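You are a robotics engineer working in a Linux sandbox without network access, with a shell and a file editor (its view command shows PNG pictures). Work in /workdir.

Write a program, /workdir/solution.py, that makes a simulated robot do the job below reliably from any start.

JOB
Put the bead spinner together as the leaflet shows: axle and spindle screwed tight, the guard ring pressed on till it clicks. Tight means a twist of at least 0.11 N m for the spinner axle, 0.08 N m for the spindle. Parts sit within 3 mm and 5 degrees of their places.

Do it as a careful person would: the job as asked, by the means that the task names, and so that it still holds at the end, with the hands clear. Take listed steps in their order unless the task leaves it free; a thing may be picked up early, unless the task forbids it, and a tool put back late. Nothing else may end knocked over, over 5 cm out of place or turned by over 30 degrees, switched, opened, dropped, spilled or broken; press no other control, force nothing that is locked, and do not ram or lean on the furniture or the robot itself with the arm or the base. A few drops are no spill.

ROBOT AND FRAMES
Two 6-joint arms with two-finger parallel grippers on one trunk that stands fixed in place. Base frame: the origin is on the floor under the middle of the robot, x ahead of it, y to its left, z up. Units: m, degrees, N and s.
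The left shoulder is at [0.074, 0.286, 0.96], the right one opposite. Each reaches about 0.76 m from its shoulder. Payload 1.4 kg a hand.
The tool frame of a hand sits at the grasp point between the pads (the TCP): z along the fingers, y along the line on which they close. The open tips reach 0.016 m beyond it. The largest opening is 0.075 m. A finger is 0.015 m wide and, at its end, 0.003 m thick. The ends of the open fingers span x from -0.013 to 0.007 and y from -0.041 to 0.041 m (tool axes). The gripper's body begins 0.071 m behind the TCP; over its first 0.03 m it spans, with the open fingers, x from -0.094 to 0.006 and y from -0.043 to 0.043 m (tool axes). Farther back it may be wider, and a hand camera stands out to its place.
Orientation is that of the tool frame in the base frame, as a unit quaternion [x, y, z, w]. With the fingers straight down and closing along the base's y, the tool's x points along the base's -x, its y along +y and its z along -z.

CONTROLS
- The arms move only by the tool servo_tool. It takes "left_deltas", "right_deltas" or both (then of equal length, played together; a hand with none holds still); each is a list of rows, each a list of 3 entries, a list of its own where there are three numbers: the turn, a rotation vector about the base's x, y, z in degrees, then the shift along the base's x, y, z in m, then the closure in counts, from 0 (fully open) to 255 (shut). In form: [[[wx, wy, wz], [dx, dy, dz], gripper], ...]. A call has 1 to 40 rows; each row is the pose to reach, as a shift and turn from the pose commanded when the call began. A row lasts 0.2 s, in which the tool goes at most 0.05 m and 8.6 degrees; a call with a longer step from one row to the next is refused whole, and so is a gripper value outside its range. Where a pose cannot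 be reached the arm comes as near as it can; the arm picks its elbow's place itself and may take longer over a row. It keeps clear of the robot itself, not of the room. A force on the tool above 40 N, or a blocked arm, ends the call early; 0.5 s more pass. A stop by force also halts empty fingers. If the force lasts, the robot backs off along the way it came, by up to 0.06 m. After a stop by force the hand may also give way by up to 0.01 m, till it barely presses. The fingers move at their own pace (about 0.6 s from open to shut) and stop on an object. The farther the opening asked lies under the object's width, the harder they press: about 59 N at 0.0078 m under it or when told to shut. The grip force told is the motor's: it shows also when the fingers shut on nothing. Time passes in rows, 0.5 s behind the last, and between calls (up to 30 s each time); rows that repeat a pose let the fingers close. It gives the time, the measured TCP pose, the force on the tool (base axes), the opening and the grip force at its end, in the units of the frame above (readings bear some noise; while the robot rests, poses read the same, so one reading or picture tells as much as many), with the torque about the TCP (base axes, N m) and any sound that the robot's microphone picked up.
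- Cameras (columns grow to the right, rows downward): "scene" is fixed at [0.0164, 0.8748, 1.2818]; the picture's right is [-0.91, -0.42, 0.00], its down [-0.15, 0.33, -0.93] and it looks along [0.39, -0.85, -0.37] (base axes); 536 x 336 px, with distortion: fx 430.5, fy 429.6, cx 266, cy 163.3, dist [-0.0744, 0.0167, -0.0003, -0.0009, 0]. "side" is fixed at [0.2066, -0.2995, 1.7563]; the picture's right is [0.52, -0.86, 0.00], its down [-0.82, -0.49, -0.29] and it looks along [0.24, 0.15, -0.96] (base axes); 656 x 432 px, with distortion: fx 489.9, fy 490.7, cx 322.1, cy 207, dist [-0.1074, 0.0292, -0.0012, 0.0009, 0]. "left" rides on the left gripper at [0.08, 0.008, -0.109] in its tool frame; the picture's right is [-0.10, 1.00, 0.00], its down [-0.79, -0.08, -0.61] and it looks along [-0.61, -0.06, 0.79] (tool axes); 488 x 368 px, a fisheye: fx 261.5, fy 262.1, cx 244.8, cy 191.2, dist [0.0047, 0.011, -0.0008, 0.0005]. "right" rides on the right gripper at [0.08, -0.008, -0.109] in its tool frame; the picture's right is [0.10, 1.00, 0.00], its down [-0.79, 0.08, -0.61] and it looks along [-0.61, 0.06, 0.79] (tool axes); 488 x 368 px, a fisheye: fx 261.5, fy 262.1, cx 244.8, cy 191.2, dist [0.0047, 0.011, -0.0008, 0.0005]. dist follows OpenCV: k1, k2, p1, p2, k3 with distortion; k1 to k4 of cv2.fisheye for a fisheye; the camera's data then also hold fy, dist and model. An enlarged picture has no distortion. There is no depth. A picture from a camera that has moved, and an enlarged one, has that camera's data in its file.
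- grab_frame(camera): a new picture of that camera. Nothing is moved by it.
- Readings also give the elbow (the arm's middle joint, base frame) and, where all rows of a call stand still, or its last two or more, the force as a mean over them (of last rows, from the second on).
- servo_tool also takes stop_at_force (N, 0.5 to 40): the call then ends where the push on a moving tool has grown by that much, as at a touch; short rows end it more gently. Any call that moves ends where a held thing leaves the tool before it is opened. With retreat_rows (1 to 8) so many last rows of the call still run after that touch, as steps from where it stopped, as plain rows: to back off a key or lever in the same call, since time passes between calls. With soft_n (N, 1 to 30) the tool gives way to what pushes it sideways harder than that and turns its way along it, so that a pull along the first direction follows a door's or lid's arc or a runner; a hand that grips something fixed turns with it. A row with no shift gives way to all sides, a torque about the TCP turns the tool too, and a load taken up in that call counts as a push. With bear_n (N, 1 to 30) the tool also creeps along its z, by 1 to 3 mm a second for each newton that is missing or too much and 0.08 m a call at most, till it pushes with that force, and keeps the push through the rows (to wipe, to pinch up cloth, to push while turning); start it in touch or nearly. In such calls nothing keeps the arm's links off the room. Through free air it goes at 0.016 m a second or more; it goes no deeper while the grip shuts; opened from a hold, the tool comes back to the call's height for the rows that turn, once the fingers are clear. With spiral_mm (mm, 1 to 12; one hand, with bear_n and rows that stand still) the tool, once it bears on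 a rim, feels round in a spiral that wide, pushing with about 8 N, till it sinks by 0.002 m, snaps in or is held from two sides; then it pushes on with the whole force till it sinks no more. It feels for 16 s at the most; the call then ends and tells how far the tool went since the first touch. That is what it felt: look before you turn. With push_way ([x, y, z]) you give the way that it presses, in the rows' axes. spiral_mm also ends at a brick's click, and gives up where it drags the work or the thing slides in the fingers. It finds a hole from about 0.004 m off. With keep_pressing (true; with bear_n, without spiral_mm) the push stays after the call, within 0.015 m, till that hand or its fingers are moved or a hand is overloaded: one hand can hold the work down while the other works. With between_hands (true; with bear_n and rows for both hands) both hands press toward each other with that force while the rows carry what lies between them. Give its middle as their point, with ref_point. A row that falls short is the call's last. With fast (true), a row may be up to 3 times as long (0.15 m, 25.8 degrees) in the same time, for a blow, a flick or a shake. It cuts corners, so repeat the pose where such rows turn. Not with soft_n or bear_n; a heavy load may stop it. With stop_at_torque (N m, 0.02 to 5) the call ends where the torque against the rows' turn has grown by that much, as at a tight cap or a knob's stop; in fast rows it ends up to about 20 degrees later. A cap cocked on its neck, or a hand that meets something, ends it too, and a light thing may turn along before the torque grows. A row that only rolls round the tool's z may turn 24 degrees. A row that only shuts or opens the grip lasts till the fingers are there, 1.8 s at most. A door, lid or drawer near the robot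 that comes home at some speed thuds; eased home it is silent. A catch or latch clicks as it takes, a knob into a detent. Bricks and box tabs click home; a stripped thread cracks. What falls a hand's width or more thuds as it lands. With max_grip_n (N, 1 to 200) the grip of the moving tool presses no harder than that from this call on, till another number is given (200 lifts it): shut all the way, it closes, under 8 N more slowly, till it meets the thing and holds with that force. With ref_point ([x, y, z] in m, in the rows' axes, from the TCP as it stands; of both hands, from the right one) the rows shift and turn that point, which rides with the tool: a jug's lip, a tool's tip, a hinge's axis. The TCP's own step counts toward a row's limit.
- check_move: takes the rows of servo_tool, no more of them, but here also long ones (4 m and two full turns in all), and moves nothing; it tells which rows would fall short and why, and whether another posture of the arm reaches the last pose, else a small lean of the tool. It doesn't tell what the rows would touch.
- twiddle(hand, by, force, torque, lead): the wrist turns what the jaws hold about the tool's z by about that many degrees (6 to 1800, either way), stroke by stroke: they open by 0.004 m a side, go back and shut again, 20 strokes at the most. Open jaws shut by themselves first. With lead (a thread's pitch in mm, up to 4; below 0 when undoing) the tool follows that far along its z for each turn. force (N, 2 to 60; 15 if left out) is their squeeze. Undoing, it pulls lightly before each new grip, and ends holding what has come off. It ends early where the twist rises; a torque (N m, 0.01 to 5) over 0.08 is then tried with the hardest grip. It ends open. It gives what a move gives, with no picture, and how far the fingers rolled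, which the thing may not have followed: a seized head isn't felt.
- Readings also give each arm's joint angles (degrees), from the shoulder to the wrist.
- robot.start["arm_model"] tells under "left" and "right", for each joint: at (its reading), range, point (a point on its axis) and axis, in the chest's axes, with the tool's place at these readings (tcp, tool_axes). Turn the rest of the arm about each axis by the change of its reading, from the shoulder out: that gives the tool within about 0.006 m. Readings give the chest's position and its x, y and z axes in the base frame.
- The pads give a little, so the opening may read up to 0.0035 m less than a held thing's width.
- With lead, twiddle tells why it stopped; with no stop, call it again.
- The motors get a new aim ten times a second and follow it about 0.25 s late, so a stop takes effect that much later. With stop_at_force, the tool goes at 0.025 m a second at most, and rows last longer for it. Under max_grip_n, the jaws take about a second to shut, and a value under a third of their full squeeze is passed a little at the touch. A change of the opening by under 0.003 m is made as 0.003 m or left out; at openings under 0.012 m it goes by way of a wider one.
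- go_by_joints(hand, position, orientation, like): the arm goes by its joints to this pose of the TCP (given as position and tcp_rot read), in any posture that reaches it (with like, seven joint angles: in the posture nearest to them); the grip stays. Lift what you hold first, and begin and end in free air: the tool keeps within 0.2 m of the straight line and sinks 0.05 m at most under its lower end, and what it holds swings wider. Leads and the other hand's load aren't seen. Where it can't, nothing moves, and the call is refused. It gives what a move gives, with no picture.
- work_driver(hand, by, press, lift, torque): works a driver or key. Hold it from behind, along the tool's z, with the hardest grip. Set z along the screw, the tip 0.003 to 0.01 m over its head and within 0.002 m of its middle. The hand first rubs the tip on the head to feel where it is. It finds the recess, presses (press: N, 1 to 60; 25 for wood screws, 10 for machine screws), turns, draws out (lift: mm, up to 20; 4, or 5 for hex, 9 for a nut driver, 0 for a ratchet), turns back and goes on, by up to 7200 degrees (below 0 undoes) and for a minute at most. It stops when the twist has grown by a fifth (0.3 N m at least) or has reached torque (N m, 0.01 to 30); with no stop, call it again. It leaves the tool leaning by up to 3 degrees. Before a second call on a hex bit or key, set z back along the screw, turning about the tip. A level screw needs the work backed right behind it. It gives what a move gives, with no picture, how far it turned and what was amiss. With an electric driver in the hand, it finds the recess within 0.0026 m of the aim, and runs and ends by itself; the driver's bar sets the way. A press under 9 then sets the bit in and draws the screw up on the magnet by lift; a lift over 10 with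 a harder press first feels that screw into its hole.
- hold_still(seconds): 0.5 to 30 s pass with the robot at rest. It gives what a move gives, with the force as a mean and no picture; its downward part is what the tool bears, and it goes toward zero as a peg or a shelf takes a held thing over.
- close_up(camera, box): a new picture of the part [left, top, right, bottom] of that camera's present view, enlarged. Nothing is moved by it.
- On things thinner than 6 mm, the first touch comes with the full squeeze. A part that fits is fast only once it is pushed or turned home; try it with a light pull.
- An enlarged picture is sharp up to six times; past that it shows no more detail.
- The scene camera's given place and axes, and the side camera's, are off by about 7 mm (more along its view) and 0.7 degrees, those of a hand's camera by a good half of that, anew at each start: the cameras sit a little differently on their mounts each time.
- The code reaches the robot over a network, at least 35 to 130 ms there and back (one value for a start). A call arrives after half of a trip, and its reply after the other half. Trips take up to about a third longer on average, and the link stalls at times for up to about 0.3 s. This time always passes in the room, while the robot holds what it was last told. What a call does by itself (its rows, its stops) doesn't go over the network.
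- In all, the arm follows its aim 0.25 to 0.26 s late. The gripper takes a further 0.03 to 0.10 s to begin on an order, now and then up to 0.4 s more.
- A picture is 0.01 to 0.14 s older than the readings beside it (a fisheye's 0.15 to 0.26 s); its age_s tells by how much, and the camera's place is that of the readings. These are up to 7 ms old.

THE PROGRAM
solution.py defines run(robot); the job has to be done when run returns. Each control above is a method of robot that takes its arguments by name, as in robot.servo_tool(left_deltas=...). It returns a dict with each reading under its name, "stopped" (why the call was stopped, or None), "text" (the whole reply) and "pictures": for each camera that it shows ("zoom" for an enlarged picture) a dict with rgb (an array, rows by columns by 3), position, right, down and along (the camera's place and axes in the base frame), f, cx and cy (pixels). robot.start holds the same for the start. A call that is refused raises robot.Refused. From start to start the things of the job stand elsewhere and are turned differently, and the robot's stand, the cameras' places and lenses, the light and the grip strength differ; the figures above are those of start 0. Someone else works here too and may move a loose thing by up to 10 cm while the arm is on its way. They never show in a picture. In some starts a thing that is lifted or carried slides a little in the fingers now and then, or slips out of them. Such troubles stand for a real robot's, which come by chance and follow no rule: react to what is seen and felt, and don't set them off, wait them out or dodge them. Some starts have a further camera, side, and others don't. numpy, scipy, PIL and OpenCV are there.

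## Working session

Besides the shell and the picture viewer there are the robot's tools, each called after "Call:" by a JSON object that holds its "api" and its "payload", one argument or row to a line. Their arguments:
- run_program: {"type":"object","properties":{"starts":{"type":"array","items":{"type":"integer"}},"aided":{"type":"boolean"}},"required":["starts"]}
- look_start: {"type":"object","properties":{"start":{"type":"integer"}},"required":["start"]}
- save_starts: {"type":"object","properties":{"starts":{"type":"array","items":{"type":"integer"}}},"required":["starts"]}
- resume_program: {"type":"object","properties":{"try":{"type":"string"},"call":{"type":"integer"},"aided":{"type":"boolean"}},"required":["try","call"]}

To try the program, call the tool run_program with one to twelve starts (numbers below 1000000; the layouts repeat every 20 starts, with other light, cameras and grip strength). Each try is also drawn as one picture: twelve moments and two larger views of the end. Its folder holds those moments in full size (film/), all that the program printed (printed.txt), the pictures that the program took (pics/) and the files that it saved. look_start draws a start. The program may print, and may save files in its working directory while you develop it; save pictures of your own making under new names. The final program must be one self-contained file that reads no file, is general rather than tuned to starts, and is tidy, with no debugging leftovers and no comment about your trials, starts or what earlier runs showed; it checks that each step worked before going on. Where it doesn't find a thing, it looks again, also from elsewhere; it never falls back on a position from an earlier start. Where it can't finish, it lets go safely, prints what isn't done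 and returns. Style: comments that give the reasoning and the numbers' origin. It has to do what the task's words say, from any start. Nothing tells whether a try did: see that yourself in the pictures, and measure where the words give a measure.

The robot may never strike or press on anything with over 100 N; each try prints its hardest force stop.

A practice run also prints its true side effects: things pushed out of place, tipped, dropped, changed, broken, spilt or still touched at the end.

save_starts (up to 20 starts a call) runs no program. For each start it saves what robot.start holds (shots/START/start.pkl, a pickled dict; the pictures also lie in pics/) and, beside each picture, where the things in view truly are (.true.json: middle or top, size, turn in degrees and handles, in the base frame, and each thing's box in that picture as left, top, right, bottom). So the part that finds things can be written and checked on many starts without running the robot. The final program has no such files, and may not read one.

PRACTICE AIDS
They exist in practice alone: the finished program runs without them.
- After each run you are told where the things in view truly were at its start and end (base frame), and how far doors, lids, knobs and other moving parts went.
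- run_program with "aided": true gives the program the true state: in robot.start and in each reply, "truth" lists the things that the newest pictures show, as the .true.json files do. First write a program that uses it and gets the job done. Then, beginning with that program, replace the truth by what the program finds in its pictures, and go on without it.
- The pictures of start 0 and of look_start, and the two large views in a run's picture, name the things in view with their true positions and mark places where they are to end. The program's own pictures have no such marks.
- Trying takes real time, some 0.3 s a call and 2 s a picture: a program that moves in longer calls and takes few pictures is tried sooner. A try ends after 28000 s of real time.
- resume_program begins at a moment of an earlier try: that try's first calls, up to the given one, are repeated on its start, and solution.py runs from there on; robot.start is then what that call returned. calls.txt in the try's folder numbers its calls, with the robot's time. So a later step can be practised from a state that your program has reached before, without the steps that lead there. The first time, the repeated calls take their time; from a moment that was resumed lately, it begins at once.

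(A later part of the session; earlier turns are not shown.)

View /workdir/v/a.png

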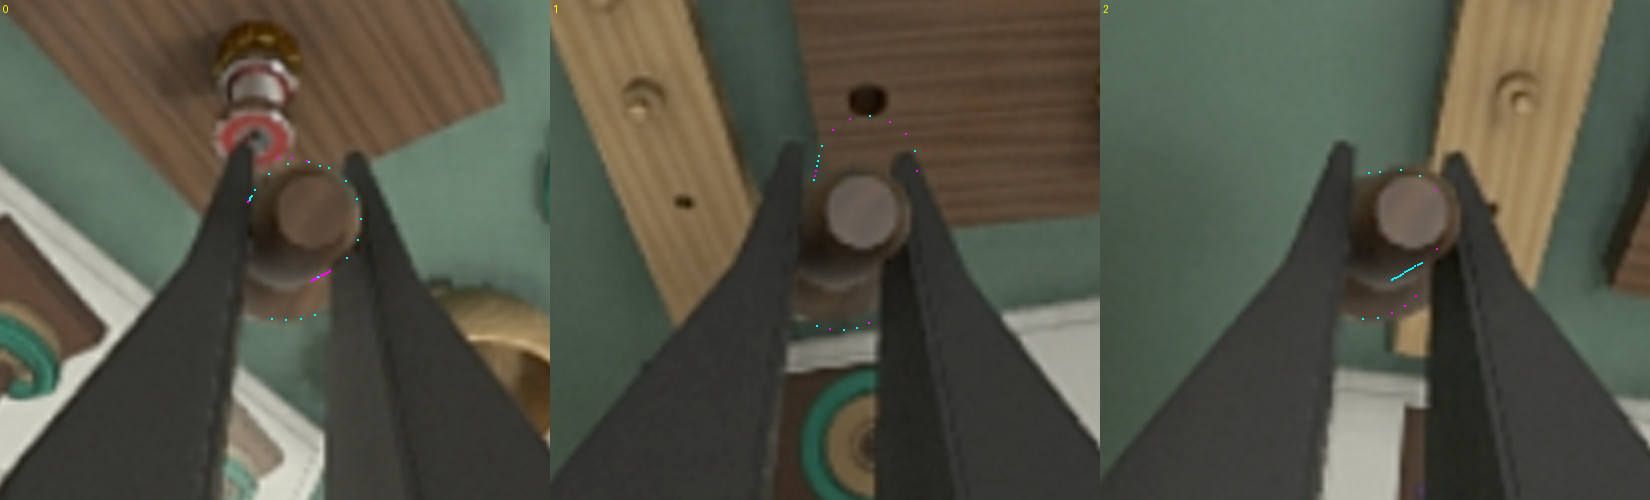

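```bash
cd /workdir && ls && wc -l src/*.py && cat mk.sh && cat src/d_hands.py
```

```text
dev
ed.py
lg.sh
mk.sh
mont.py
ov.sh
pics
pm.py
runs
shots
show.py
sm.py
solution.py
src
src_old1
src_old2
src_old3
src_old4
src_old5
src_old6
src_old7
st_bowl.pkl
st_bowlhover.pkl
st_collar.pkl
st_holding.pkl
st_hover.pkl
st_hover22.pkl
st_hover29.pkl
st_hover45.pkl
st_in.pkl
st_on22.pkl
st_on29.pkl
st_on45.pkl
st_open.pkl
st_pinched.pkl
st_prepress.pkl
st_pressed.pkl
st_ring.pkl
st_seated.pkl
st_sgrip.pkl
st_shover.pkl
st_speck0.pkl
st_stack.pkl
st_t0.pkl
st_t1.pkl
st_t2.pkl
start0
tr.py
v
   177 src/a_geometry.py
   382 src/b_vision.py
    51 src/c_parts.py
   328 src/d_hands.py
   204 src/e_finding.py
   198 src/f_bench.py
   491 src/g_handling.py
   347 src/h_job.py
  2178 total
#!/bin/bash
cd /workdir; cat src/[a-z]_*.py dev/lab.py "$@" > solution.py; python -c "import ast;ast.parse(open('solution.py').read())"


# ---------------------------------------------------------------- knowing where the hands are

class Calibration:
    """A Kalman filter for what the joint readings lack, with the foot as its landmark.

    Each arm has six lasting joint offsets and six that come from play and change as the joint
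    moves. The last three entries are the foot's x, y and yaw."""

    # Spreads in degrees. The tool is read much better in place than in direction, so the offsets
    # that tip it come with others that keep it where it is.
    LASTING = np.array([0.6, 0.5, 0.5, 0.9, 1.4, 2.5])
    TIPPING = np.array([-0.4, 1.25, -1.05, 1.45, 0, 0])
    PLAY = np.array([0.25, 0.2, 0.2, 0.3, 0.5, 0.8])
    FIRST = {"left": 0, "right": 12}

    def __init__(self):
        self.state = np.zeros(27)
        self.cov = np.diag(np.r_[self.LASTING, self.PLAY, self.LASTING, self.PLAY, 1, 1, 90] ** 2)
        for i in self.FIRST.values():
            self.cov[i:i + 6, i:i + 6] += np.outer(self.TIPPING, self.TIPPING)

    @property
    def foot(self):
        return pose([*self.state[24:26], TABLE], rot(Z, self.state[26]))

    def error(self, side, play=1):
        i = self.FIRST[side]
        return self.state[i:i + 6] + play * self.state[i + 6:i + 12]

    def joints_moved(self, side, travel):
        i = np.arange(6) + self.FIRST[side] + 6
        keep = np.ones(27)
        keep[i] = np.exp(-travel / 3)
        self.state *= keep
        self.cov *= np.outer(keep, keep)
        self.cov[i, i] += self.PLAY ** 2 * (1 - keep[i] ** 2)

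    def foot_may_have_moved(self, shift, turn):
        self.cov[24:, 24:] += np.diag([shift, shift, turn]) ** 2

    def foot_is_near(self, place):
        self.state[24:] = *place[:2, 3], bearing_of(place[:3, 0])
        self.cov[24:], self.cov[:, 24:] = 0, 0
        self.foot_may_have_moved(0.01, 4)

    def slopes(self, hand, place):
        """How a thing's place, as this hand sees it, hangs on the hand's joint errors."""
        slope, back = np.zeros((6, 27)), inv(hand.tool) @ place
        for j, i in enumerate(self.FIRST[hand.side] + np.arange(6)):
            nudged = chain(hand.side, hand.joints + 0.01 * np.eye(6)[j])[0]
            slope[:, i] = slope[:, i + 6] = -100 * difference(place, nudged @ back)
        return slope

    def foot_slopes(self, hand):
        slope = self.slopes(hand, self.foot)
        slope[[0, 1, 5], [24, 25, 26]] = 1
        return slope

    def foot_spread(self, hand):
        """How far from its expected pose this hand may find the foot, generously."""
        slope = self.foot_slopes(hand)
        return 2 * slope @ self.cov @ slope.T + spread(1 * MM, 0.4)

    def observe(self, hand, fit):
        """Take in a fit of the foot, and move the fit along with the hand's new estimate."""
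        before, slope = hand.tool, self.foot_slopes(hand)
        noise = np.linalg.inv(fit.information + fit.prior) + spread(0.2 * MM, 0.2)
        gap = difference(self.foot, fit.pose)
        if gap @ np.linalg.solve(slope @ self.cov @ slope.T + noise, gap) > 40:
            self.foot_may_have_moved(np.linalg.norm(gap[:2]), abs(gap[5]))
        gain = self.cov @ slope.T @ np.linalg.inv(slope @ self.cov @ slope.T + noise)
        self.state += gain @ gap
        self.cov -= gain @ slope @ self.cov
        fit.view.tool = hand.tool
        fit.pose = hand.tool @ inv(before) @ fit.pose


def eased(steps):
    """Shares of a way, one a row, that begin and end slowly with at most 1 / steps in a row."""
    n = max(1, int(np.ceil(1.3 * steps)))
    s = np.arange(1, n + 1) / n
    return s - 0.3 * np.sin(2 * np.pi * s) / (2 * np.pi)


def straight(start, end, step=0.02, turn_step=5.0):
    d = difference(start, end)
    steps = max(np.linalg.norm(d[:3]) / step, np.linalg.norm(d[3:]) / turn_step)
    return [moved(start, s * d) for s in eased(steps)]


def arc(start, centre, degrees):
    """Poses of a turn about the upright through a point."""
    return [turned(start, rot(Z, s * degrees), centre) for s in eased(abs(degrees) / 8)]


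def sweep(side, corners):
    """Poses on a way through these joint angles. Joints that turn evenly stay in their ranges."""
    way = [corners[0]] * 2
    for a, b in zip(corners, corners[1:]):
        probe = [chain(side, q)[0] for q in np.linspace(a, b, 7)]
        d = 6 * np.array([difference(*pair) for pair in zip(probe, probe[1:])]).reshape(-1, 2, 3)
        rows = (np.linalg.norm(d, axis=2).max(0) / [0.04, 7.5]).max()
        way += list(np.linspace(a, b, int(np.ceil(rows)) + 1)[1:])
    way += [corners[-1]] * 2
    return [chain(side, np.mean(way[i:i + 3], axis=0))[0] for i in range(len(way) - 2)]


def overhead(side, t, level):
    """Joint angles over a pose at this height, drawn back and tipped as far as the arm needs."""
    up, back = raised(t, max(0.0, level - t[2, 3])), unit((ARM_BASE[side] - t[:3, 3]) * [1, 1, 0])
    for pull in np.arange(0, 0.3, 0.005):
        q = joints_for(side, shifted(up, pull * back))
        if q is not None and q[2] > JOINT_RANGE[2, 0]:
            return np.clip(q, *JOINT_RANGE.T)
    return joints_for(side, t)


# N m for a radian between a joint and its aim, measured by pressing on the table.
STIFFNESS = np.array([70, 70, 65, 9, 5.5, 4.5])


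def lead(side, q, force, at):
    """How far the joints' aims must be ahead for a point of the tool to push with this force."""
    if np.linalg.norm(force) < 1e-6:
        return 0.0
    point = [carry(chain(side, q + d)[0], at) for d in np.r_[np.zeros((1, 6)), 0.01 * np.eye(6)]]
    return np.degrees((point[1:] - point[0]) @ force / np.radians(0.01) / STIFFNESS)


class Hand:
    """One arm with its gripper and camera. All poses are true ones, as far as they are known."""

    # A moving joint trails its aim by so many degrees.
    FRICTION = np.array([0.1, 0.38, 0.08, 0.18, 0.2, 0.15])

    def __init__(self, robot, side, calibration):
        self.robot, self.side, self.calibration = robot, side, calibration
        self.read, self.reply = None, robot.start
        self.take(robot.start)
        picture = robot.start["pictures"][side]
        self.given_mount = self.mount = inv(chain(side, self.read)[0]) @ camera_pose(picture)
        self.tint = table_tint(picture["rgb"])
        self.mount_support = 0.0
        self.part, self.held = None, np.eye(4)         # what it carries, and its pose in the tool frame
        self.held_support = None                       # how well that pose was last seen
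        self.closure = round(255 * max(0.0, 1 - self.opening / WIDEST))
        # A joint's aim is the angle wanted, plus its sag, its friction and the load it is to bear.
        self.aim, self.wanted, self.rows = self.read, self.read, []
        self.sag, self.slack, self.push = np.zeros(6), np.zeros(6), np.zeros(3)
        self.find_mount(picture)

    # -- readings

    def take(self, reply):
        self.reply, self.opening = reply, reply[self.side + "_gripper_width"]
        self.note(pose(reply[self.side + "_position"],
                       Rotation.from_quat(reply[self.side + "_tcp_rot"]).as_matrix()))

    def note(self, read_pose):
        read = joints_for(self.side, read_pose)
        if self.read is not None:
            self.calibration.joints_moved(self.side, np.maximum(abs(read - self.read) - 0.1, 0))
        self.read = read

    @property
    def joints(self):
        return self.read + self.calibration.error(self.side)

    @property
    def tool(self):
        return chain(self.side, self.joints)[0]

    # -- the camera

    def find_mount(self, picture):
        """The fingers are in every picture; where they show tells how the camera really sits."""
        view = View(picture, self.tint, np.eye(4), self.given_mount, None)
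        for depth in (0, -5 * MM, 5 * MM):
            fit = Fit(view, Fingers(self.opening), pose(depth * unit(-view.mount[:3, 3])),
                      spread(4 * MM, 0.3))
            if fit.support > self.mount_support:
                self.mount, self.mount_support = inv(fit.pose) @ self.given_mount, fit.support

    def picture(self, at=None, radius=0.0):
        """The whole view, or an enlarged one of what lies within the radius of a point."""
        if at is None:
            picture = self.robot.grab_frame(camera=self.side)["pictures"][self.side]
        else:
            lens = self.robot.start["pictures"][self.side]
            size = np.array(lens["rgb"].shape[1::-1])
            p = carry(inv(self.tool @ self.mount), at)
            half = np.clip(lens["f"] * radius / np.linalg.norm(p), 40, 150)
            middle = np.clip(to_pixels(lens, p), half, size - half)
            corners = [int(v) for v in (*(middle - half), *(middle + half))]
            picture = self.robot.close_up(camera=self.side, box=corners)["pictures"]["zoom"]
        self.note(camera_pose(picture) @ inv(self.given_mount))
        return View(picture, self.tint, self.tool, self.mount, self.opening)

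    # -- moving

    def queue(self, path, push=np.zeros(3), at=np.zeros(3)):
        """Add a row for each pose, in which that point of the tool pushes with that force."""
        change = push - self.push
        rising = int(np.ceil(np.linalg.norm(change) / 3))            # 3 N in a row
        error = self.calibration.error(self.side)
        way = [joints_for(self.side, t) for t in path + path[-1:] * (rising - len(path))]
        if any(q is None for q in way):
            raise Trouble(f"the {self.side} arm cannot reach there")
        for i, q in enumerate(way):
            travel, self.wanted = q - error - self.wanted, q - error
            trail = np.sign(travel) * self.FRICTION
            self.slack = trail + (self.slack - trail) * np.exp(-abs(travel) / 0.15)
            if i < rising:
                self.push = self.push + change / rising
            self.rows.append((self.wanted + self.sag + self.slack + lead(self.side, q, self.push, at),
                              self.closure))

    def queue_grip(self, width):
        """Add a row that only opens or shuts; it lasts till the fingers are there. The gripper's
        motor shakes the joints free, so their aims must first lose the share for friction."""
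        aim, self.slack = (self.rows[-1][0] if self.rows else self.aim) - self.slack, np.zeros(6)
        self.rows.append((aim, self.closure))
        self.closure = round(255 * (1 - width / WIDEST))
        self.rows.append((aim, self.closure))

    def play(self, **options):
        """Send the rows, within the limits of a row and of a call, and a last one to come to rest."""
        rows, self.rows = self.rows + self.rows[-1:], []
        poses, closures = [chain(self.side, self.aim)[0]], [None]
        for aim, closure in rows:
            last = poses[-1]
            d = difference(last, chain(self.side, aim)[0])
            n = int(max(np.linalg.norm(d[:3]) / 0.048, np.linalg.norm(d[3:]) / 8.4)) + 1
            poses += [moved(last, d * (i + 1) / n) for i in range(n)]
            closures += [closure] * n
        for first in range(0, len(poses) - 1, 40):
            deltas = [self.row(poses[first], poses[i], closures[i])
                      for i in range(first + 1, min(first + 41, len(poses)))]
            self.take(self.robot.servo_tool(**{self.side + "_deltas": deltas}, **options))
            if self.reply["stopped"] or "out of reach" in self.reply["text"]:
                self.wanted, self.aim, self.sag, self.push = self.read, self.read, np.zeros(6), np.zeros(3)
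                self.closure = deltas[0][2]
                raise Trouble(self.reply["stopped"] or f"the {self.side} arm fell short")
        self.aim = rows[-1][0]
        if "leant on" in self.reply["text"]:
            raise Trouble(f"the {self.side} arm touches something")

    @staticmethod
    def row(start, end, closure):
        d = difference(start, end)
        return [d[3:].tolist(), d[:3].tolist(), closure]

    @property
    def meant(self):
        """The pose that the tool was last sent to."""
        return chain(self.side, self.wanted + self.calibration.error(self.side))[0]

    def follow(self, path):
        """Go through poses in free air; what the tool then misses its pose by is put down to sag.
        Part of a small miss is chance, and is not worth correcting."""
        self.queue(path)
        self.play()
        miss = self.wanted - self.read
        sag = self.sag + miss - 0.4 * np.clip(miss, -0.4, 0.4)
        # More than 2 degrees is no sag: after a stop, the robot's aim is not quite known.
        self.sag = np.clip(sag, -2, 2)
        self.aim = self.aim - (sag - self.sag)

    def press(self, path, force, at, slant=0.0):
        """Go through poses while a point of the tool pushes down so hard, and by a share of that ahead."""
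        self.queue(path, force * (slant * np.cross(path[-1][:3, 1], Z) - Z), at)
        self.play()

    def lower(self, target, force, at, slant=0.0):
        """Go down to a pose, and only there begin to push: in free air, a push moves the tool aside."""
        self.queue(straight(self.meant, target, 3 * MM))
        self.press([target], force, at, slant)

    def go(self, target, step=0.02):
        self.follow(straight(self.meant, target, step))

    def settle(self, target, within=1.0 * MM, step=0.02):
        """Go to a pose and correct what the readings show to be left."""
        for _ in range(4):
            sag = self.sag
            self.go(target, step)
            miss = difference(self.tool, target)[:3]
            if np.linalg.norm(miss) > 12 * MM:
                self.sag = sag
                raise Trouble(f"the {self.side} hand has met something")
            if np.linalg.norm(miss * [1, 1, 0.5]) < within:
                break

    def feel_down(self, target):
        """Go down to a pose in short steps. Whether it got there; if not, it rests on what held it up."""
        sag, drop = self.sag, (self.meant - target)[2, 3]
        for height in np.linspace(drop, 0, int(drop / 0.012) + 2)[1:]:
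            self.go(raised(target, height), 6 * MM)
            if (self.tool - self.meant)[2, 3] > 7 * MM:
                self.sag = sag
                self.queue([self.tool])
                return False
        return True

    def open(self, width):
        """Take the load off where the tool has got to, and open."""
        self.queue([self.tool if self.push.any() else self.meant])
        self.queue_grip(width)
        self.play()

    def shut(self, squeeze):
        self.queue_grip(0)
        self.play(max_grip_n=squeeze)

    @property
    def is_holding(self):
        return self.closure == 255 and self.opening > 1.8 * MM       # shut on nothing, it reads 1 mm

    def holds(self, width):
        """Whether something this wide is gripped. The pads give, so the opening reads less."""
        return self.is_holding and width - 4 * MM < self.opening < width + 1 * MM

    def twist(self, readings):
        """The torque against a clockwise turn, friction included, as a mean of several readings."""
        replies = [self.reply] + [self.robot.hold_still(seconds=0.5) for _ in range(readings - 1)]
        return np.mean([reply[self.side + "_wrist_torque"][2] for reply in replies])
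```

```bash
cd /workdir && cat src/g_handling.py
```

```text
# ---------------------------------------------------------------- taking and bringing things

class Bench:
    """The two hands, what they know of the things before them, and how they handle them."""

    def __init__(self, robot):
        self.calibration = Calibration()
        self.hands = {side: Hand(robot, side, self.calibration) for side in ARM_BASE}
        self.parts = kit()
        self.axle, *self.stack, self.bowl, self.ring, self.spindle, self.needle = self.parts
        self.rack, self.surveys = None, 0
        self.shunned = []              # (side, tool pose) at which the present step has gone wrong
        self.clutter, self.front, self.left = np.zeros((0, 3)), 0.0, 0.0

    # -- what is where

    @property
    def foot(self):
        return self.calibration.foot

    def seat(self, part):
        return self.foot @ pose(part.seat)

    def place(self, part):
        return raised(self.seat(part), part.proud) if part.mounted else part.place

    def holder(self, part):
        return next((hand for hand in self.hands.values() if hand.part is part), None)

    def boards(self):
        return [(FOOT, self.foot)] * bool(self.surveys) + [(RACK, self.rack)] * (self.rack is not None)

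    def fixtures(self):
        return self.boards() + [(PEG, self.rack @ pose(x * X)) for x in PEGS if self.rack is not None]

    def placed(self, but):
        return [part for part in self.parts if part is not but and self.place(part) is not None]

    def things(self, but=None):
        """(shape, pose) of all that is known to stand or lie about."""
        return self.fixtures() + [(part.shape, self.place(part)) for part in self.placed(but)]

    def space(self, but=None, more=(), push=0):
        return Space([self.clutter, *more]
                     + [carry(place, shape.surface(4 * MM)[0]) for shape, place in self.fixtures()]
                     + [carry(self.place(part), part.bulk) for part in self.placed(but)], push, self.shunned)

    def covers(self, hand, shapes, near, but=None):
        """What may hide these shapes at a point from a hand's camera."""
        things = self.things(but) + ([(hand.part.shape, hand.tool @ hand.held)] if hand.part else [])
        return [(shape, place) for shape, place in things if shape not in shapes
                and np.linalg.norm(carry(place, shape.middle) - near) < shape.size / 2 + 0.09]

    # -- getting about

    def travel(self, hand, target):
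        """Take the lowest way on which the hand, and the part in it, stay clear of everything."""
        side, start, other = hand.side, hand.meant, self.hands[OTHER[hand.side]]
        space = self.space(more=[carry(other.tool, gripper(round(other.opening, 3)))])

        def gap(tool):
            bulk = carry(tool @ hand.held, hand.part.bulk) if hand.part else tool[None, :3, 3]
            return min(space.clearance(tool, hand.opening), space.distance(bulk), bulk[:, 2].min() - TABLE)

        ends = [joints_for(side, start), joints_for(side, target)]
        if ends[1] is None:
            raise Trouble(f"the {side} arm cannot reach there")
        enough, ways = min(0.02, 0.8 * gap(start), 0.8 * gap(target)), []
        for lift in (None, 0, 0.03, 0.06, 0.1, 0.15, 0.21):
            over = [overhead(side, t, max(start[2, 3], target[2, 3]) + lift)
                    for t in (start, target) if lift is not None]
            path = sweep(side, [ends[0], *over, ends[1]])
            ways.append((-min(gap(t) for a, b in zip([start] + path, path)
                              for t in straight(a, b, 0.02, 5)), path))
            if -ways[-1][0] >= enough:
                break
        hand.follow(cheapest(ways)[1])

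    def park(self, hand):
        if np.linalg.norm((hand.meant - PARKED[hand.side])[:3, 3]) > 0.04:
            self.travel(hand, PARKED[hand.side])

    def use(self, side):
        """That hand, with the other one out of its way."""
        self.park(self.hands[OTHER[side]])
        return self.hands[side]

    # -- looking

    def sight(self, hand):
        """Fit the foot in the whole view, which tells where the hand really is."""
        view, calibration = hand.picture(), self.calibration
        if not hand.part:
            hand.find_mount(view.lens)
            view.mount = hand.mount

        def fit_foot():
            return Fit(view, FOOT, self.foot, calibration.foot_spread(hand),
                       self.covers(hand, [FOOT], self.foot[:3, 3]))

        def other_places():
            if self.surveys:
                yield self.foot
            found = search([view], FOOT, [resting(FOOT)], rise=8 * MM)
            # A corner of other wood can be half like the foot. So one that shows only in part, or is
            # farther off than things get moved, has to fit better.
            likely = found and found.count > 80 and np.linalg.norm((found.pose - self.foot)[:3, 3]) < 0.12
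            if found and found.merit > (0.5 if likely else 0.63):
                # What is built on it hides the marks that tell the foot's ends apart.
                flipped = self.axle.mounted and found.pose[:3, 0] @ self.foot[:3, 0] < 0
                yield found.pose @ pose(r=rot(Z, 180 * flipped))

        # A foot that has slid along one of its sides still fits by half, so any doubt is followed up,
        # as long as the camera faces its place at all.
        fit = fit_foot() if self.surveys else None
        for place in other_places() if fit is None or fit.count and fit.support < 0.8 else ():
            before = calibration.state.copy(), calibration.cov.copy()
            calibration.foot_is_near(place)
            anew = fit_foot()
            if anew.count > 40 and anew.support > max(0.6, fit.support + 0.1 if fit else 0):
                fit, self.surveys = anew, max(1, self.surveys)
            else:
                calibration.state, calibration.cov = before
        seen = fit is not None and fit.support > 0.55 and fit.count > 25
        if seen:
            calibration.observe(hand, fit)
        return view, seen

    def look(self, hand, shape, place, doubt, but=None, detail=None):
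        """Fit a shape in an enlarged picture of where it should be, or of one point of it."""
        middle = carry(place, shape.middle) if detail is None else detail
        size = 0.65 * shape.size if detail is None else 0.05
        view = hand.picture(middle, size + 2 * np.sqrt(doubt.diagonal()[:3].max()))
        own = [member for member, _ in shape.members] if isinstance(shape, Stack) else [shape]
        return Fit(view, shape, place, doubt, self.covers(hand, own, middle, but))

    def hand_over(self, point, unlike=()):
        """Bring a hand's camera over a point, as steeply as there is room for and from another side
        than these earlier tool poses, and give that hand."""
        space = self.space()
        _, side, tool = cheapest(
            [(space.cost(side, tool, WIDEST) + angle(tool[:3, 2], -Z) / 30, side, tool)
             for side in self.hands for turn in range(-75, 76, 25) for tool in lookouts(side, point, turn, 0.22)
             if all(angle(tool[:3, 1], earlier[:3, 1]) > 45 for earlier in unlike)], "no camera gets near enough")
        self.travel(self.use(side), tool)
        return self.hands[side]

    def inspect(self, part, hand=None):
        """See from close by just how a loose part rests. One that lies may have tipped, which hardly
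        shows from square to its axis, so a close call gets a look from another side. One that has
        gone astray may also lean on something."""
        shape, rests, tools, scores, askew = part.shape, part.rests_like(part.place), [], 0, None
        while rests:
            middle = carry(part.place, shape.middle)
            hand = hand if hand and not tools else self.hand_over(middle, tools)
            tools.append(hand.meant)
            doubt = 10 * MM if part.astray and len(tools) == 1 else 7 * MM
            view = hand.picture(middle, shape.size + 0.01 * part.astray)
            fits = [Fit(view, shape, place, rest_spread(shape, place, doubt, 2 * MM))
                    for rest in rests for place in [at_rest(shape, rest, part.place, self.boards())]]
            places = [at_rest(shape, rest, fit.pose, self.boards()) for rest, fit in zip(rests, fits)]
            supports = [fit.support for fit in fits]
            if part.astray:
                # With more freedom an outline always fits a little better, so that counts for less.
                askew = free_fit(view, shape, part.place, askew)
                places, supports = places + [squared(shape, askew.pose, 0)], supports + [askew.support - 0.12]
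            scores = scores + np.array(supports)
            best = scores.argmax()
            if scores[best] < 0.33 * len(tools):
                break
            part.place = places[best]
            sure = np.sum(scores[:len(rests)] > scores[best] - 0.15) == 1 if best < len(rests) else len(tools) > 1
            if sure or len(tools) == 3:
                return
        self.lose(part)

    def survey(self):
        """Look over the table with both hands, from other places each time, and find everything."""
        for x, y, heading in ((0.34, 0.06, -25), (0.33, -0.04, -45), (0.34, 0.18, -10), (0.42, 0.04, -30)):
            if not self.surveys:
                self.travel(self.use("left"), pose([x, y, 1.02], leaning(heading, 20)))
                self.sight(self.hands["left"])
        if not self.surveys:
            raise Trouble("the foot is not to be seen")
        views, change = [], (0, -20, 15)[(self.surveys - 1) % 3]
        self.surveys += 1
        for side, hand in self.hands.items():
            outward = -ARM_SIGN[side]
            for back, aside, turn in ((0.02, 0, -25), (0.06, 0.07, 35), (0.06, 0.18, 0)):
                point = self.foot[:3, 3] + [-back, outward * aside, 0]
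                for tool in lookouts(side, point, outward * (turn + change), 0.33)[:1]:
                    self.travel(self.use(side), tool)
                    views.append((self.sight(hand)[0], self.foot))
        # Each view stands right against the foot as that was reckoned at the time.
        for view, foot_then in views:
            if np.linalg.norm(difference(foot_then, self.foot)[:3]) < 0.02:
                view.tool = self.foot @ inv(foot_then) @ view.tool
        self.find_all([view for view, _ in views])

    def find_all(self, views):
        """Find the rack and the loose parts, the big ones first: what is found is not taken twice."""
        loose = [part for part in self.parts if not part.mounted and not self.holder(part)]
        self.rack = None
        for part in loose:
            part.place = None
        fit = search(views, RACK, [resting(RACK)], self.things())
        if fit and fit.merit > 0.5:
            self.rack = squared(RACK, fit.pose)
            if self.rack[0, 0] < 0:                    # the needle's end is the far one
                self.rack = self.rack @ pose(r=rot(Z, 180))
        for part in sorted(loose, key=lambda part: (part.slot is not None, part.astray, part.seat[2])):
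            self.find(views, part)
        self.clutter, self.front, self.left = clutter(views, self.things())

    def find(self, views, part):
        """Look for a part in its slot, and then all over the table. One that has gone astray may also
        have fallen into its seat or the foot's wide hole, or onto other things."""
        pockets = [(carry(self.rack, part.slot), False)] if self.rack is not None and part.slot is not None else []
        if part.astray and part is self.axle:
            pockets.append((carry(self.foot, AXLE_IN_HOLE), False))
        if part.astray and not part.threaded:
            pockets.append((carry(self.foot, part.seat), True))
        for point, seated in pockets:
            merit, place = stands_at(views, part.shape, pose(point), self.things() if seated else self.boards())
            # Much of a bearing's outline is polished steel, which fits poorly.
            if merit > (0.32 if part.shape is BEARING else 0.55):
                part.place, part.mounted, part.astray = None if seated else place, seated, False
                return
        others = [(shape, place) for shape, place in self.things()
                  if (telling_colours(part.shape) & set(shape.colours) if part.astray else isinstance(shape, Lathe))]
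        fit = search(views, part.shape, part.rests_like(part.rests[0]), others, self.boards(), part.astray)
        # Bowl and ring are plain to see, and other wood is half like the bowl: they must fit better.
        if fit and fit.merit > (0.58 if part in (self.bowl, self.ring) else 0.42):
            part.place = squared(part.shape, fit.pose)
            if not part.astray:
                rest = min(part.rests, key=lambda rest: abs(rest[2, 2] - fit.pose[2, 2]))
                part.place = at_rest(part.shape, rest, fit.pose, ())

    # -- taking

    def approach(self, side, part, tool, opening, alone=True):
        """Come down to a pose at a part, looking at it on the way. Gives the hand and the part's pose."""
        hand, place = self.use(side) if alone else self.hands[side], self.place(part)
        relative = inv(place) @ tool
        rocking = spread(0, [3, 3, 0], lever=0.035 * Z) if part.base else 0
        hand.open(opening)
        self.travel(hand, raised(tool, part.standoff))
        doubts = 7 * MM, 3 * MM
        # The wide foot tells its distance much better than the axle that stands on it.
        if part is self.axle and part.mounted and self.sight(hand)[1]:
            place, doubts = self.place(part), (2 * MM, 2 * MM)
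        for height, doubt in zip((part.standoff, 0.02), doubts):
            hand.settle(raised(place @ relative, height), 2 * MM)
            fit = self.look(hand, part.shape, place, rest_spread(part.shape, place, doubt, doubt / 2.5) + rocking, part)
            if fit.support < 0.25 or fit.surprise > 5:
                self.lose(part)
            middle = carry(fit.pose, part.shape.middle)
            place = (shifted(place, middle - carry(place, part.shape.middle)) if place[2, 2] > 0.9
                     else squared(part.shape, fit.pose))
            hand.queue(straight(hand.meant, raised(place @ relative, height)))       # aside first, then down
        hand.settle(place @ relative, 1.2 * MM, 6 * MM)
        return hand, place

    @staticmethod
    def lose(part):
        part.place, part.mounted, part.astray = None, part.mounted and part.fast, True
        raise Trouble(f"the {part.name} is not where it should be")

    def shut_on(self, hand, part, width, squeeze):
        """Grip a part. Any other opening than its width means a miss, or a part that is caught askew."""
        opening = hand.opening
        hand.shut(squeeze)
        if not hand.holds(width):
            hand.open(opening)
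            self.lose(part)

    def take(self, part, side, tool, held, width, opening):
        """Grip a loose part at this tool pose and lift it. Gives the hand."""
        hand, _ = self.approach(side, part, tool, opening)
        self.shut_on(hand, part, width, 30)
        miss = (hand.meant - hand.tool)[:3, 3]
        if miss[2] > 3.5 * MM:
            hand.open(opening)
            raise Trouble(f"the fingers may have taken what the {part.name} rests on as well")
        part.place, part.mounted, part.astray = None, False, False
        hand.part, hand.held_support = part, None
        hand.held = shifted(held, miss @ hand.tool[:3, :3] * [1, 0, 1])      # the pads centre it
        hand.go(raised(hand.tool, 0.035), 6 * MM)
        return hand

    def check_grip(self, hand):
        """See how the part sits in the fingers now. It may have slid, or swung between the pads."""
        def fit_near(place, slide, sway):
            return self.look(hand, hand.part.shape, place, spread(
                [slide, 0.7 * MM, slide], [1.5, sway, 1.5], hand.tool[:3, :3], place[:3, 3] - carry(hand.tool, PAD)))

        if not hand.is_holding:
            raise Trouble(f"the {hand.part.name} has slipped out of the fingers")
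        fit = fit_near(hand.tool @ hand.held, 1 * MM, 1.2)
        if fit.support < 0.75 * (hand.held_support or 0.85) or fit.surprise > 4:
            # A wide search also finds false fits, so it has to do clearly better.
            anew = fit_near(fit_near(hand.tool @ hand.held, 6 * MM, 20).pose, 2 * MM, 3)
            fit = anew if anew.support > fit.support + 0.05 else fit
        if fit.support < 0.35:
            raise Trouble(f"the {hand.part.name} is not as it should be in the fingers")
        hand.held, hand.held_support = inv(fit.view.tool) @ fit.pose, fit.support

    def let_go(self, hand, opening, height):
        hand.open(opening)
        hand.part = None
        hand.go(raised(hand.tool, height), 0.012)

    def ways_to_fetch(self, part, grips=None, goals=None):
        """A function that gives the cheapest (cost, side, tool pose, grip), if any, in which to take
        the part from a place and bring it to one of the goals, which are poses on the foot."""
        space = self.space(part)
        goals = [self.foot @ goal for goal in goals or all_round(pose(part.seat + 5 * MM * Z))]
        ends = [(cheapest(space.ways(side, goals, held, part.opening, 0.08)), side, held)
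                for side in self.hands for held in grips or part.grips]

        def way(place):
            return cheapest([(cost + end[0], side, tool, held) for end, side, held in ends if end
                             for cost, tool in space.ways(side, sides_of(place), held, part.opening, part.standoff)])

        return way

    def lay_ready(self, part, way):
        """See to it that there is a way to fetch a loose part, by laying it anew if need be."""
        if part.place[2, 2] < 0.9 and not part.astray:
            self.inspect(part)
        for tries_left in (3, 2, 1, 0):
            if way(part.place):
                return
            if not tries_left:
                raise Trouble(f"no arm can take the {part.name} as it has to be put in")
            self.lay_anew(part, lambda place: (way(place) or [np.inf])[0])

    def fetch(self, part, *how):
        way = self.ways_to_fetch(part, *how)
        self.lay_ready(part, way)
        return self.take(part, *way(part.place)[1:], part.width, part.opening)

    # -- laying down

    def free_places(self, part, near, rests):
        """Ways for a part to rest on the table, well clear of all else and of the edges."""
        spots = plan_grid(0.02).reshape(-1, 3)
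        room = self.space(part).tree.query(spots + 0.01 * Z)[0] - part.shape.size / 2
        free = ((room > 8 * MM) & (spots[:, 0] > max(0.25, self.front + 0.04))
                & (spots[:, 0] < min(0.48, self.foot[0, 3] + 0.04)) & (spots[:, 1] < self.left - 0.05))
        merit = 6 * np.minimum(room, 0.03) - np.linalg.norm((spots - near)[:, :2], axis=1)
        chosen = []
        for spot in spots[free][np.argsort(-merit[free])]:
            if len(chosen) < 5 and all(np.linalg.norm(spot - other) > 0.05 for other in chosen):
                chosen.append(spot)
        return [pose(spot * [1, 1, 0], rot(Z, heading)) @ rest
                for spot in chosen for rest in rests for heading in range(0, 360, 15)]

    def lay_anew(self, part, later):
        """Take a part and lay it where the cost of what comes later is least. Where it rests close
        to something, its other holds are tried, then all with the fingers less open and less room."""
        # A sleeve that is pinched by its ends cannot be stood up, only laid down again.
        places = self.free_places(part, part.place[:3, 3], part.rests[:2 if part.shape is SLEEVE else 1])
        afters = [later(place) + 2 * np.linalg.norm((place - part.place)[:3, 3]) for place in places]
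        # With the part at the fingers' straight edge, they need no room on that side of it.
        at_edge = [(part.width, [shifted(held, 3 * MM * X) for held in part.grips])]
        space, holds = self.space(part), part.holds if part.place[2, 2] < 0.5 else at_edge
        for (spare, least), (width, grips) in itertools.product(((14, 4), (6, 4), (6, 2)), holds):
            opening = width + spare * MM
            takes = [(*way, side, held) for side in self.hands for held in grips for way in [cheapest(
                space.ways(side, sides_of(part.place), held, opening, part.standoff, least * MM))] if way]
            best = cheapest([(cost + space.cost(side, place @ inv(held), opening, part.standoff) + 2 * after,
                              side, tool, held, place)
                             for place, after in zip(places, afters) if np.isfinite(after)
                             for cost, tool, side, held in takes])
            if best:
                return self.lay_down(self.take(part, *best[1:4], width, opening), best[4])
        raise Trouble(f"no arm has room at the {part.name}")

    def lay_down(self, hand, place):
        """A part that has swung between the pads meets the table early, and falls over from there."""
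        part, tool = hand.part, place @ inv(hand.held)
        self.travel(hand, raised(tool, part.standoff))
        as_planned = hand.feel_down(raised(tool, 8 * MM))
        if as_planned:
            hand.settle(raised(tool, 8 * MM), 2 * MM)
            hand.lower(raised(tool, -2 * MM), 1, PAD)
        self.let_go(hand, min(hand.opening + 20 * MM, WIDEST), part.standoff)
        if not as_planned:
            self.lose(part)
        part.place = place
        self.inspect(part, hand)

    def put_aside(self, hand):
        """Lay or stand what the hand holds on a free place, or else set it down just as it is held.
        The fingertips may reach below it."""
        part, space, now = hand.part, self.space(), hand.tool @ hand.held
        lowest = np.vstack([carry(now, part.bulk), carry(hand.tool, gripper(WIDEST))])[:, 2].min()
        as_held = shifted(now, (TABLE - lowest) * Z - carry(now, part.shape.middle) * [1, 1, 0])
        ways = [(penalty + space.cost(hand.side, place @ inv(hand.held), hand.opening + 20 * MM, part.standoff), place)
                for rest, penalty in ((part.rests[0], 0), (resting(part.shape), 0), (as_held, 10))
                for place in self.free_places(part, hand.tool[:3, 3], [raised(rest, 4 * MM)])]
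        part.astray = True
        self.lay_down(hand, cheapest(ways, "there is no place to lay it down")[1])

    # -- putting in

    def best_turn(self, hand, goals, rise):
        """How the held part is turned at the best of these poses on the foot."""
        self.check_grip(hand)
        ways = self.space().ways(hand.side, [self.foot @ goal for goal in goals], hand.held, hand.part.opening, rise)
        return (cheapest(ways, f"the hand has no room to put the {hand.part.name} in")[1] @ hand.held)[:3, :3]

    def put_in(self, hand, turn, mark, mouth, depths, heights):
        """Bring the held part over a point on the foot, turned so, and lower it till it has gone in.

        The mark is what the camera steers by, as (shape, pose on the foot). The part's lower end
        goes in at the mouth, and must then sink to each of the depths in turn. The looks are taken
        from these heights above the mouth."""
        part, (shape, on_foot) = hand.part, mark
        entry = inv(on_foot) @ pose(mouth)

        def over(height, aside=0):
            return pose(carry(place, entry[:3, 3]) + height * Z + aside, turn) @ inv(hand.held)

        def look_from(height):
            """Bring the poses of part and mark up to date, and give how well the mark fits."""
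            nonlocal place, seen, doubt
            self.check_grip(hand)
            hand.settle(over(height))
            for wider in (False,) if seen else (False, True):
                fit = self.look(hand, shape, place, doubt + wider * spread(4 * MM, 0),
                                detail=carry(place, entry[:3, 3]) if shape is FOOT else None)
                if fit.support > (0.55 if shape is FOOT else 0.38) + 0.2 * (wider or fit.surprise > 4):
                    place, seen, doubt = fit.pose, fit.support, spread(1 * MM, 0.5)
                    break
            return fit.support

        place = self.foot @ on_foot
        self.travel(hand, over(heights[0]))
        # In level fingers the camera loses sight of the foot, and the arm sags in another way.
        doubt = spread(1.3 * MM, 0.5) if self.sight(hand)[1] else spread(4 * MM, 1.2)
        if np.linalg.norm((self.foot @ on_foot - place)[:3, 3]) > 0.02:
            raise Trouble("the foot has been moved")
        place, seen = self.foot @ on_foot, 0.0
        for height in heights:
            look_from(height)
        if not seen:
            raise Trouble(f"the place for the {part.name} is not to be seen")
        ahead = unit((hand.tool[:3, 2] - hand.tool[:3, 0]) * [1, 1, 0])
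        # A picture tells the distance worst, so misses are tried nearer and farther first.
        for along, across in ((0, 0), (1.4, 0), (-1.4, 0), (2.8, 0), (-2.8, 0), (0.7, 1.2), (-0.7, -1.2),
                              (0.7, -1.2), (-0.7, 1.2)):
            aside, seen_before = (along * ahead + across * np.cross(Z, ahead)) * MM, seen
            hand.settle(over(2.5 * MM, aside), 0.6 * MM, 0.01)
            for depth in depths:
                hand.lower(over(-depth, aside), 1.5, hand.held[:3, 3])
                if (hand.tool @ hand.held - place @ entry)[2, 3] > -0.6 * depth:
                    break
            else:
                return
            hand.queue([hand.meant])
            hand.go(over(5 * MM, aside), 3 * MM)
            # A thread that had caught after all has taken the mark up with it, out of its place.
            if look_from(heights[-1]) < 0.65 * seen_before and part.threaded:
                return hand.lower(over(-depths[-1], aside), 1.5, hand.held[:3, 3])
        raise Trouble(f"the {part.name} does not go in")

    def confirm(self, hand, part, proud):
        """See that a part which was let go sits so far above its seat."""
        part.mounted, part.proud = True, proud
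        limit = 4.5 * MM if self.sight(hand)[1] else 9 * MM
        place = self.place(part)
        if part.base:
            # The bowl rocks on its bearings, and with it all that it carries.
            base = self.place(part.base)
            fit = self.look(hand, part.base.shape, base, spread(limit, [2, 2, 0.01]), part.base)
            if fit.support > 0.5 and fit.count > 120:
                place, limit = fit.pose @ inv(base) @ place, 4.5 * MM
        fit = self.look(hand, part.shape, place, spread(limit / 2, [0.8, 0.8, 0.01]), part)
        if fit.support < 0.25:
            self.lose(part)
        # A screw that stays standing has caught: turning sets it right, and lifting takes the work along.
        part.fast |= part.threaded
        # One that is caught on its way stands too high; to the sides, the picture is less sure.
        off = carry(fit.pose, part.bulk[:, 2:] * Z) - carry(place, part.bulk[:, 2:] * Z)
        if not part.fast and np.linalg.norm(off * [0.5, 0.5, 1], axis=1).max() > limit:
            part.mounted, part.place, part.astray = False, squared(part.shape, fit.pose), True
            raise Trouble(f"the {part.name} does not sit as it should")
```

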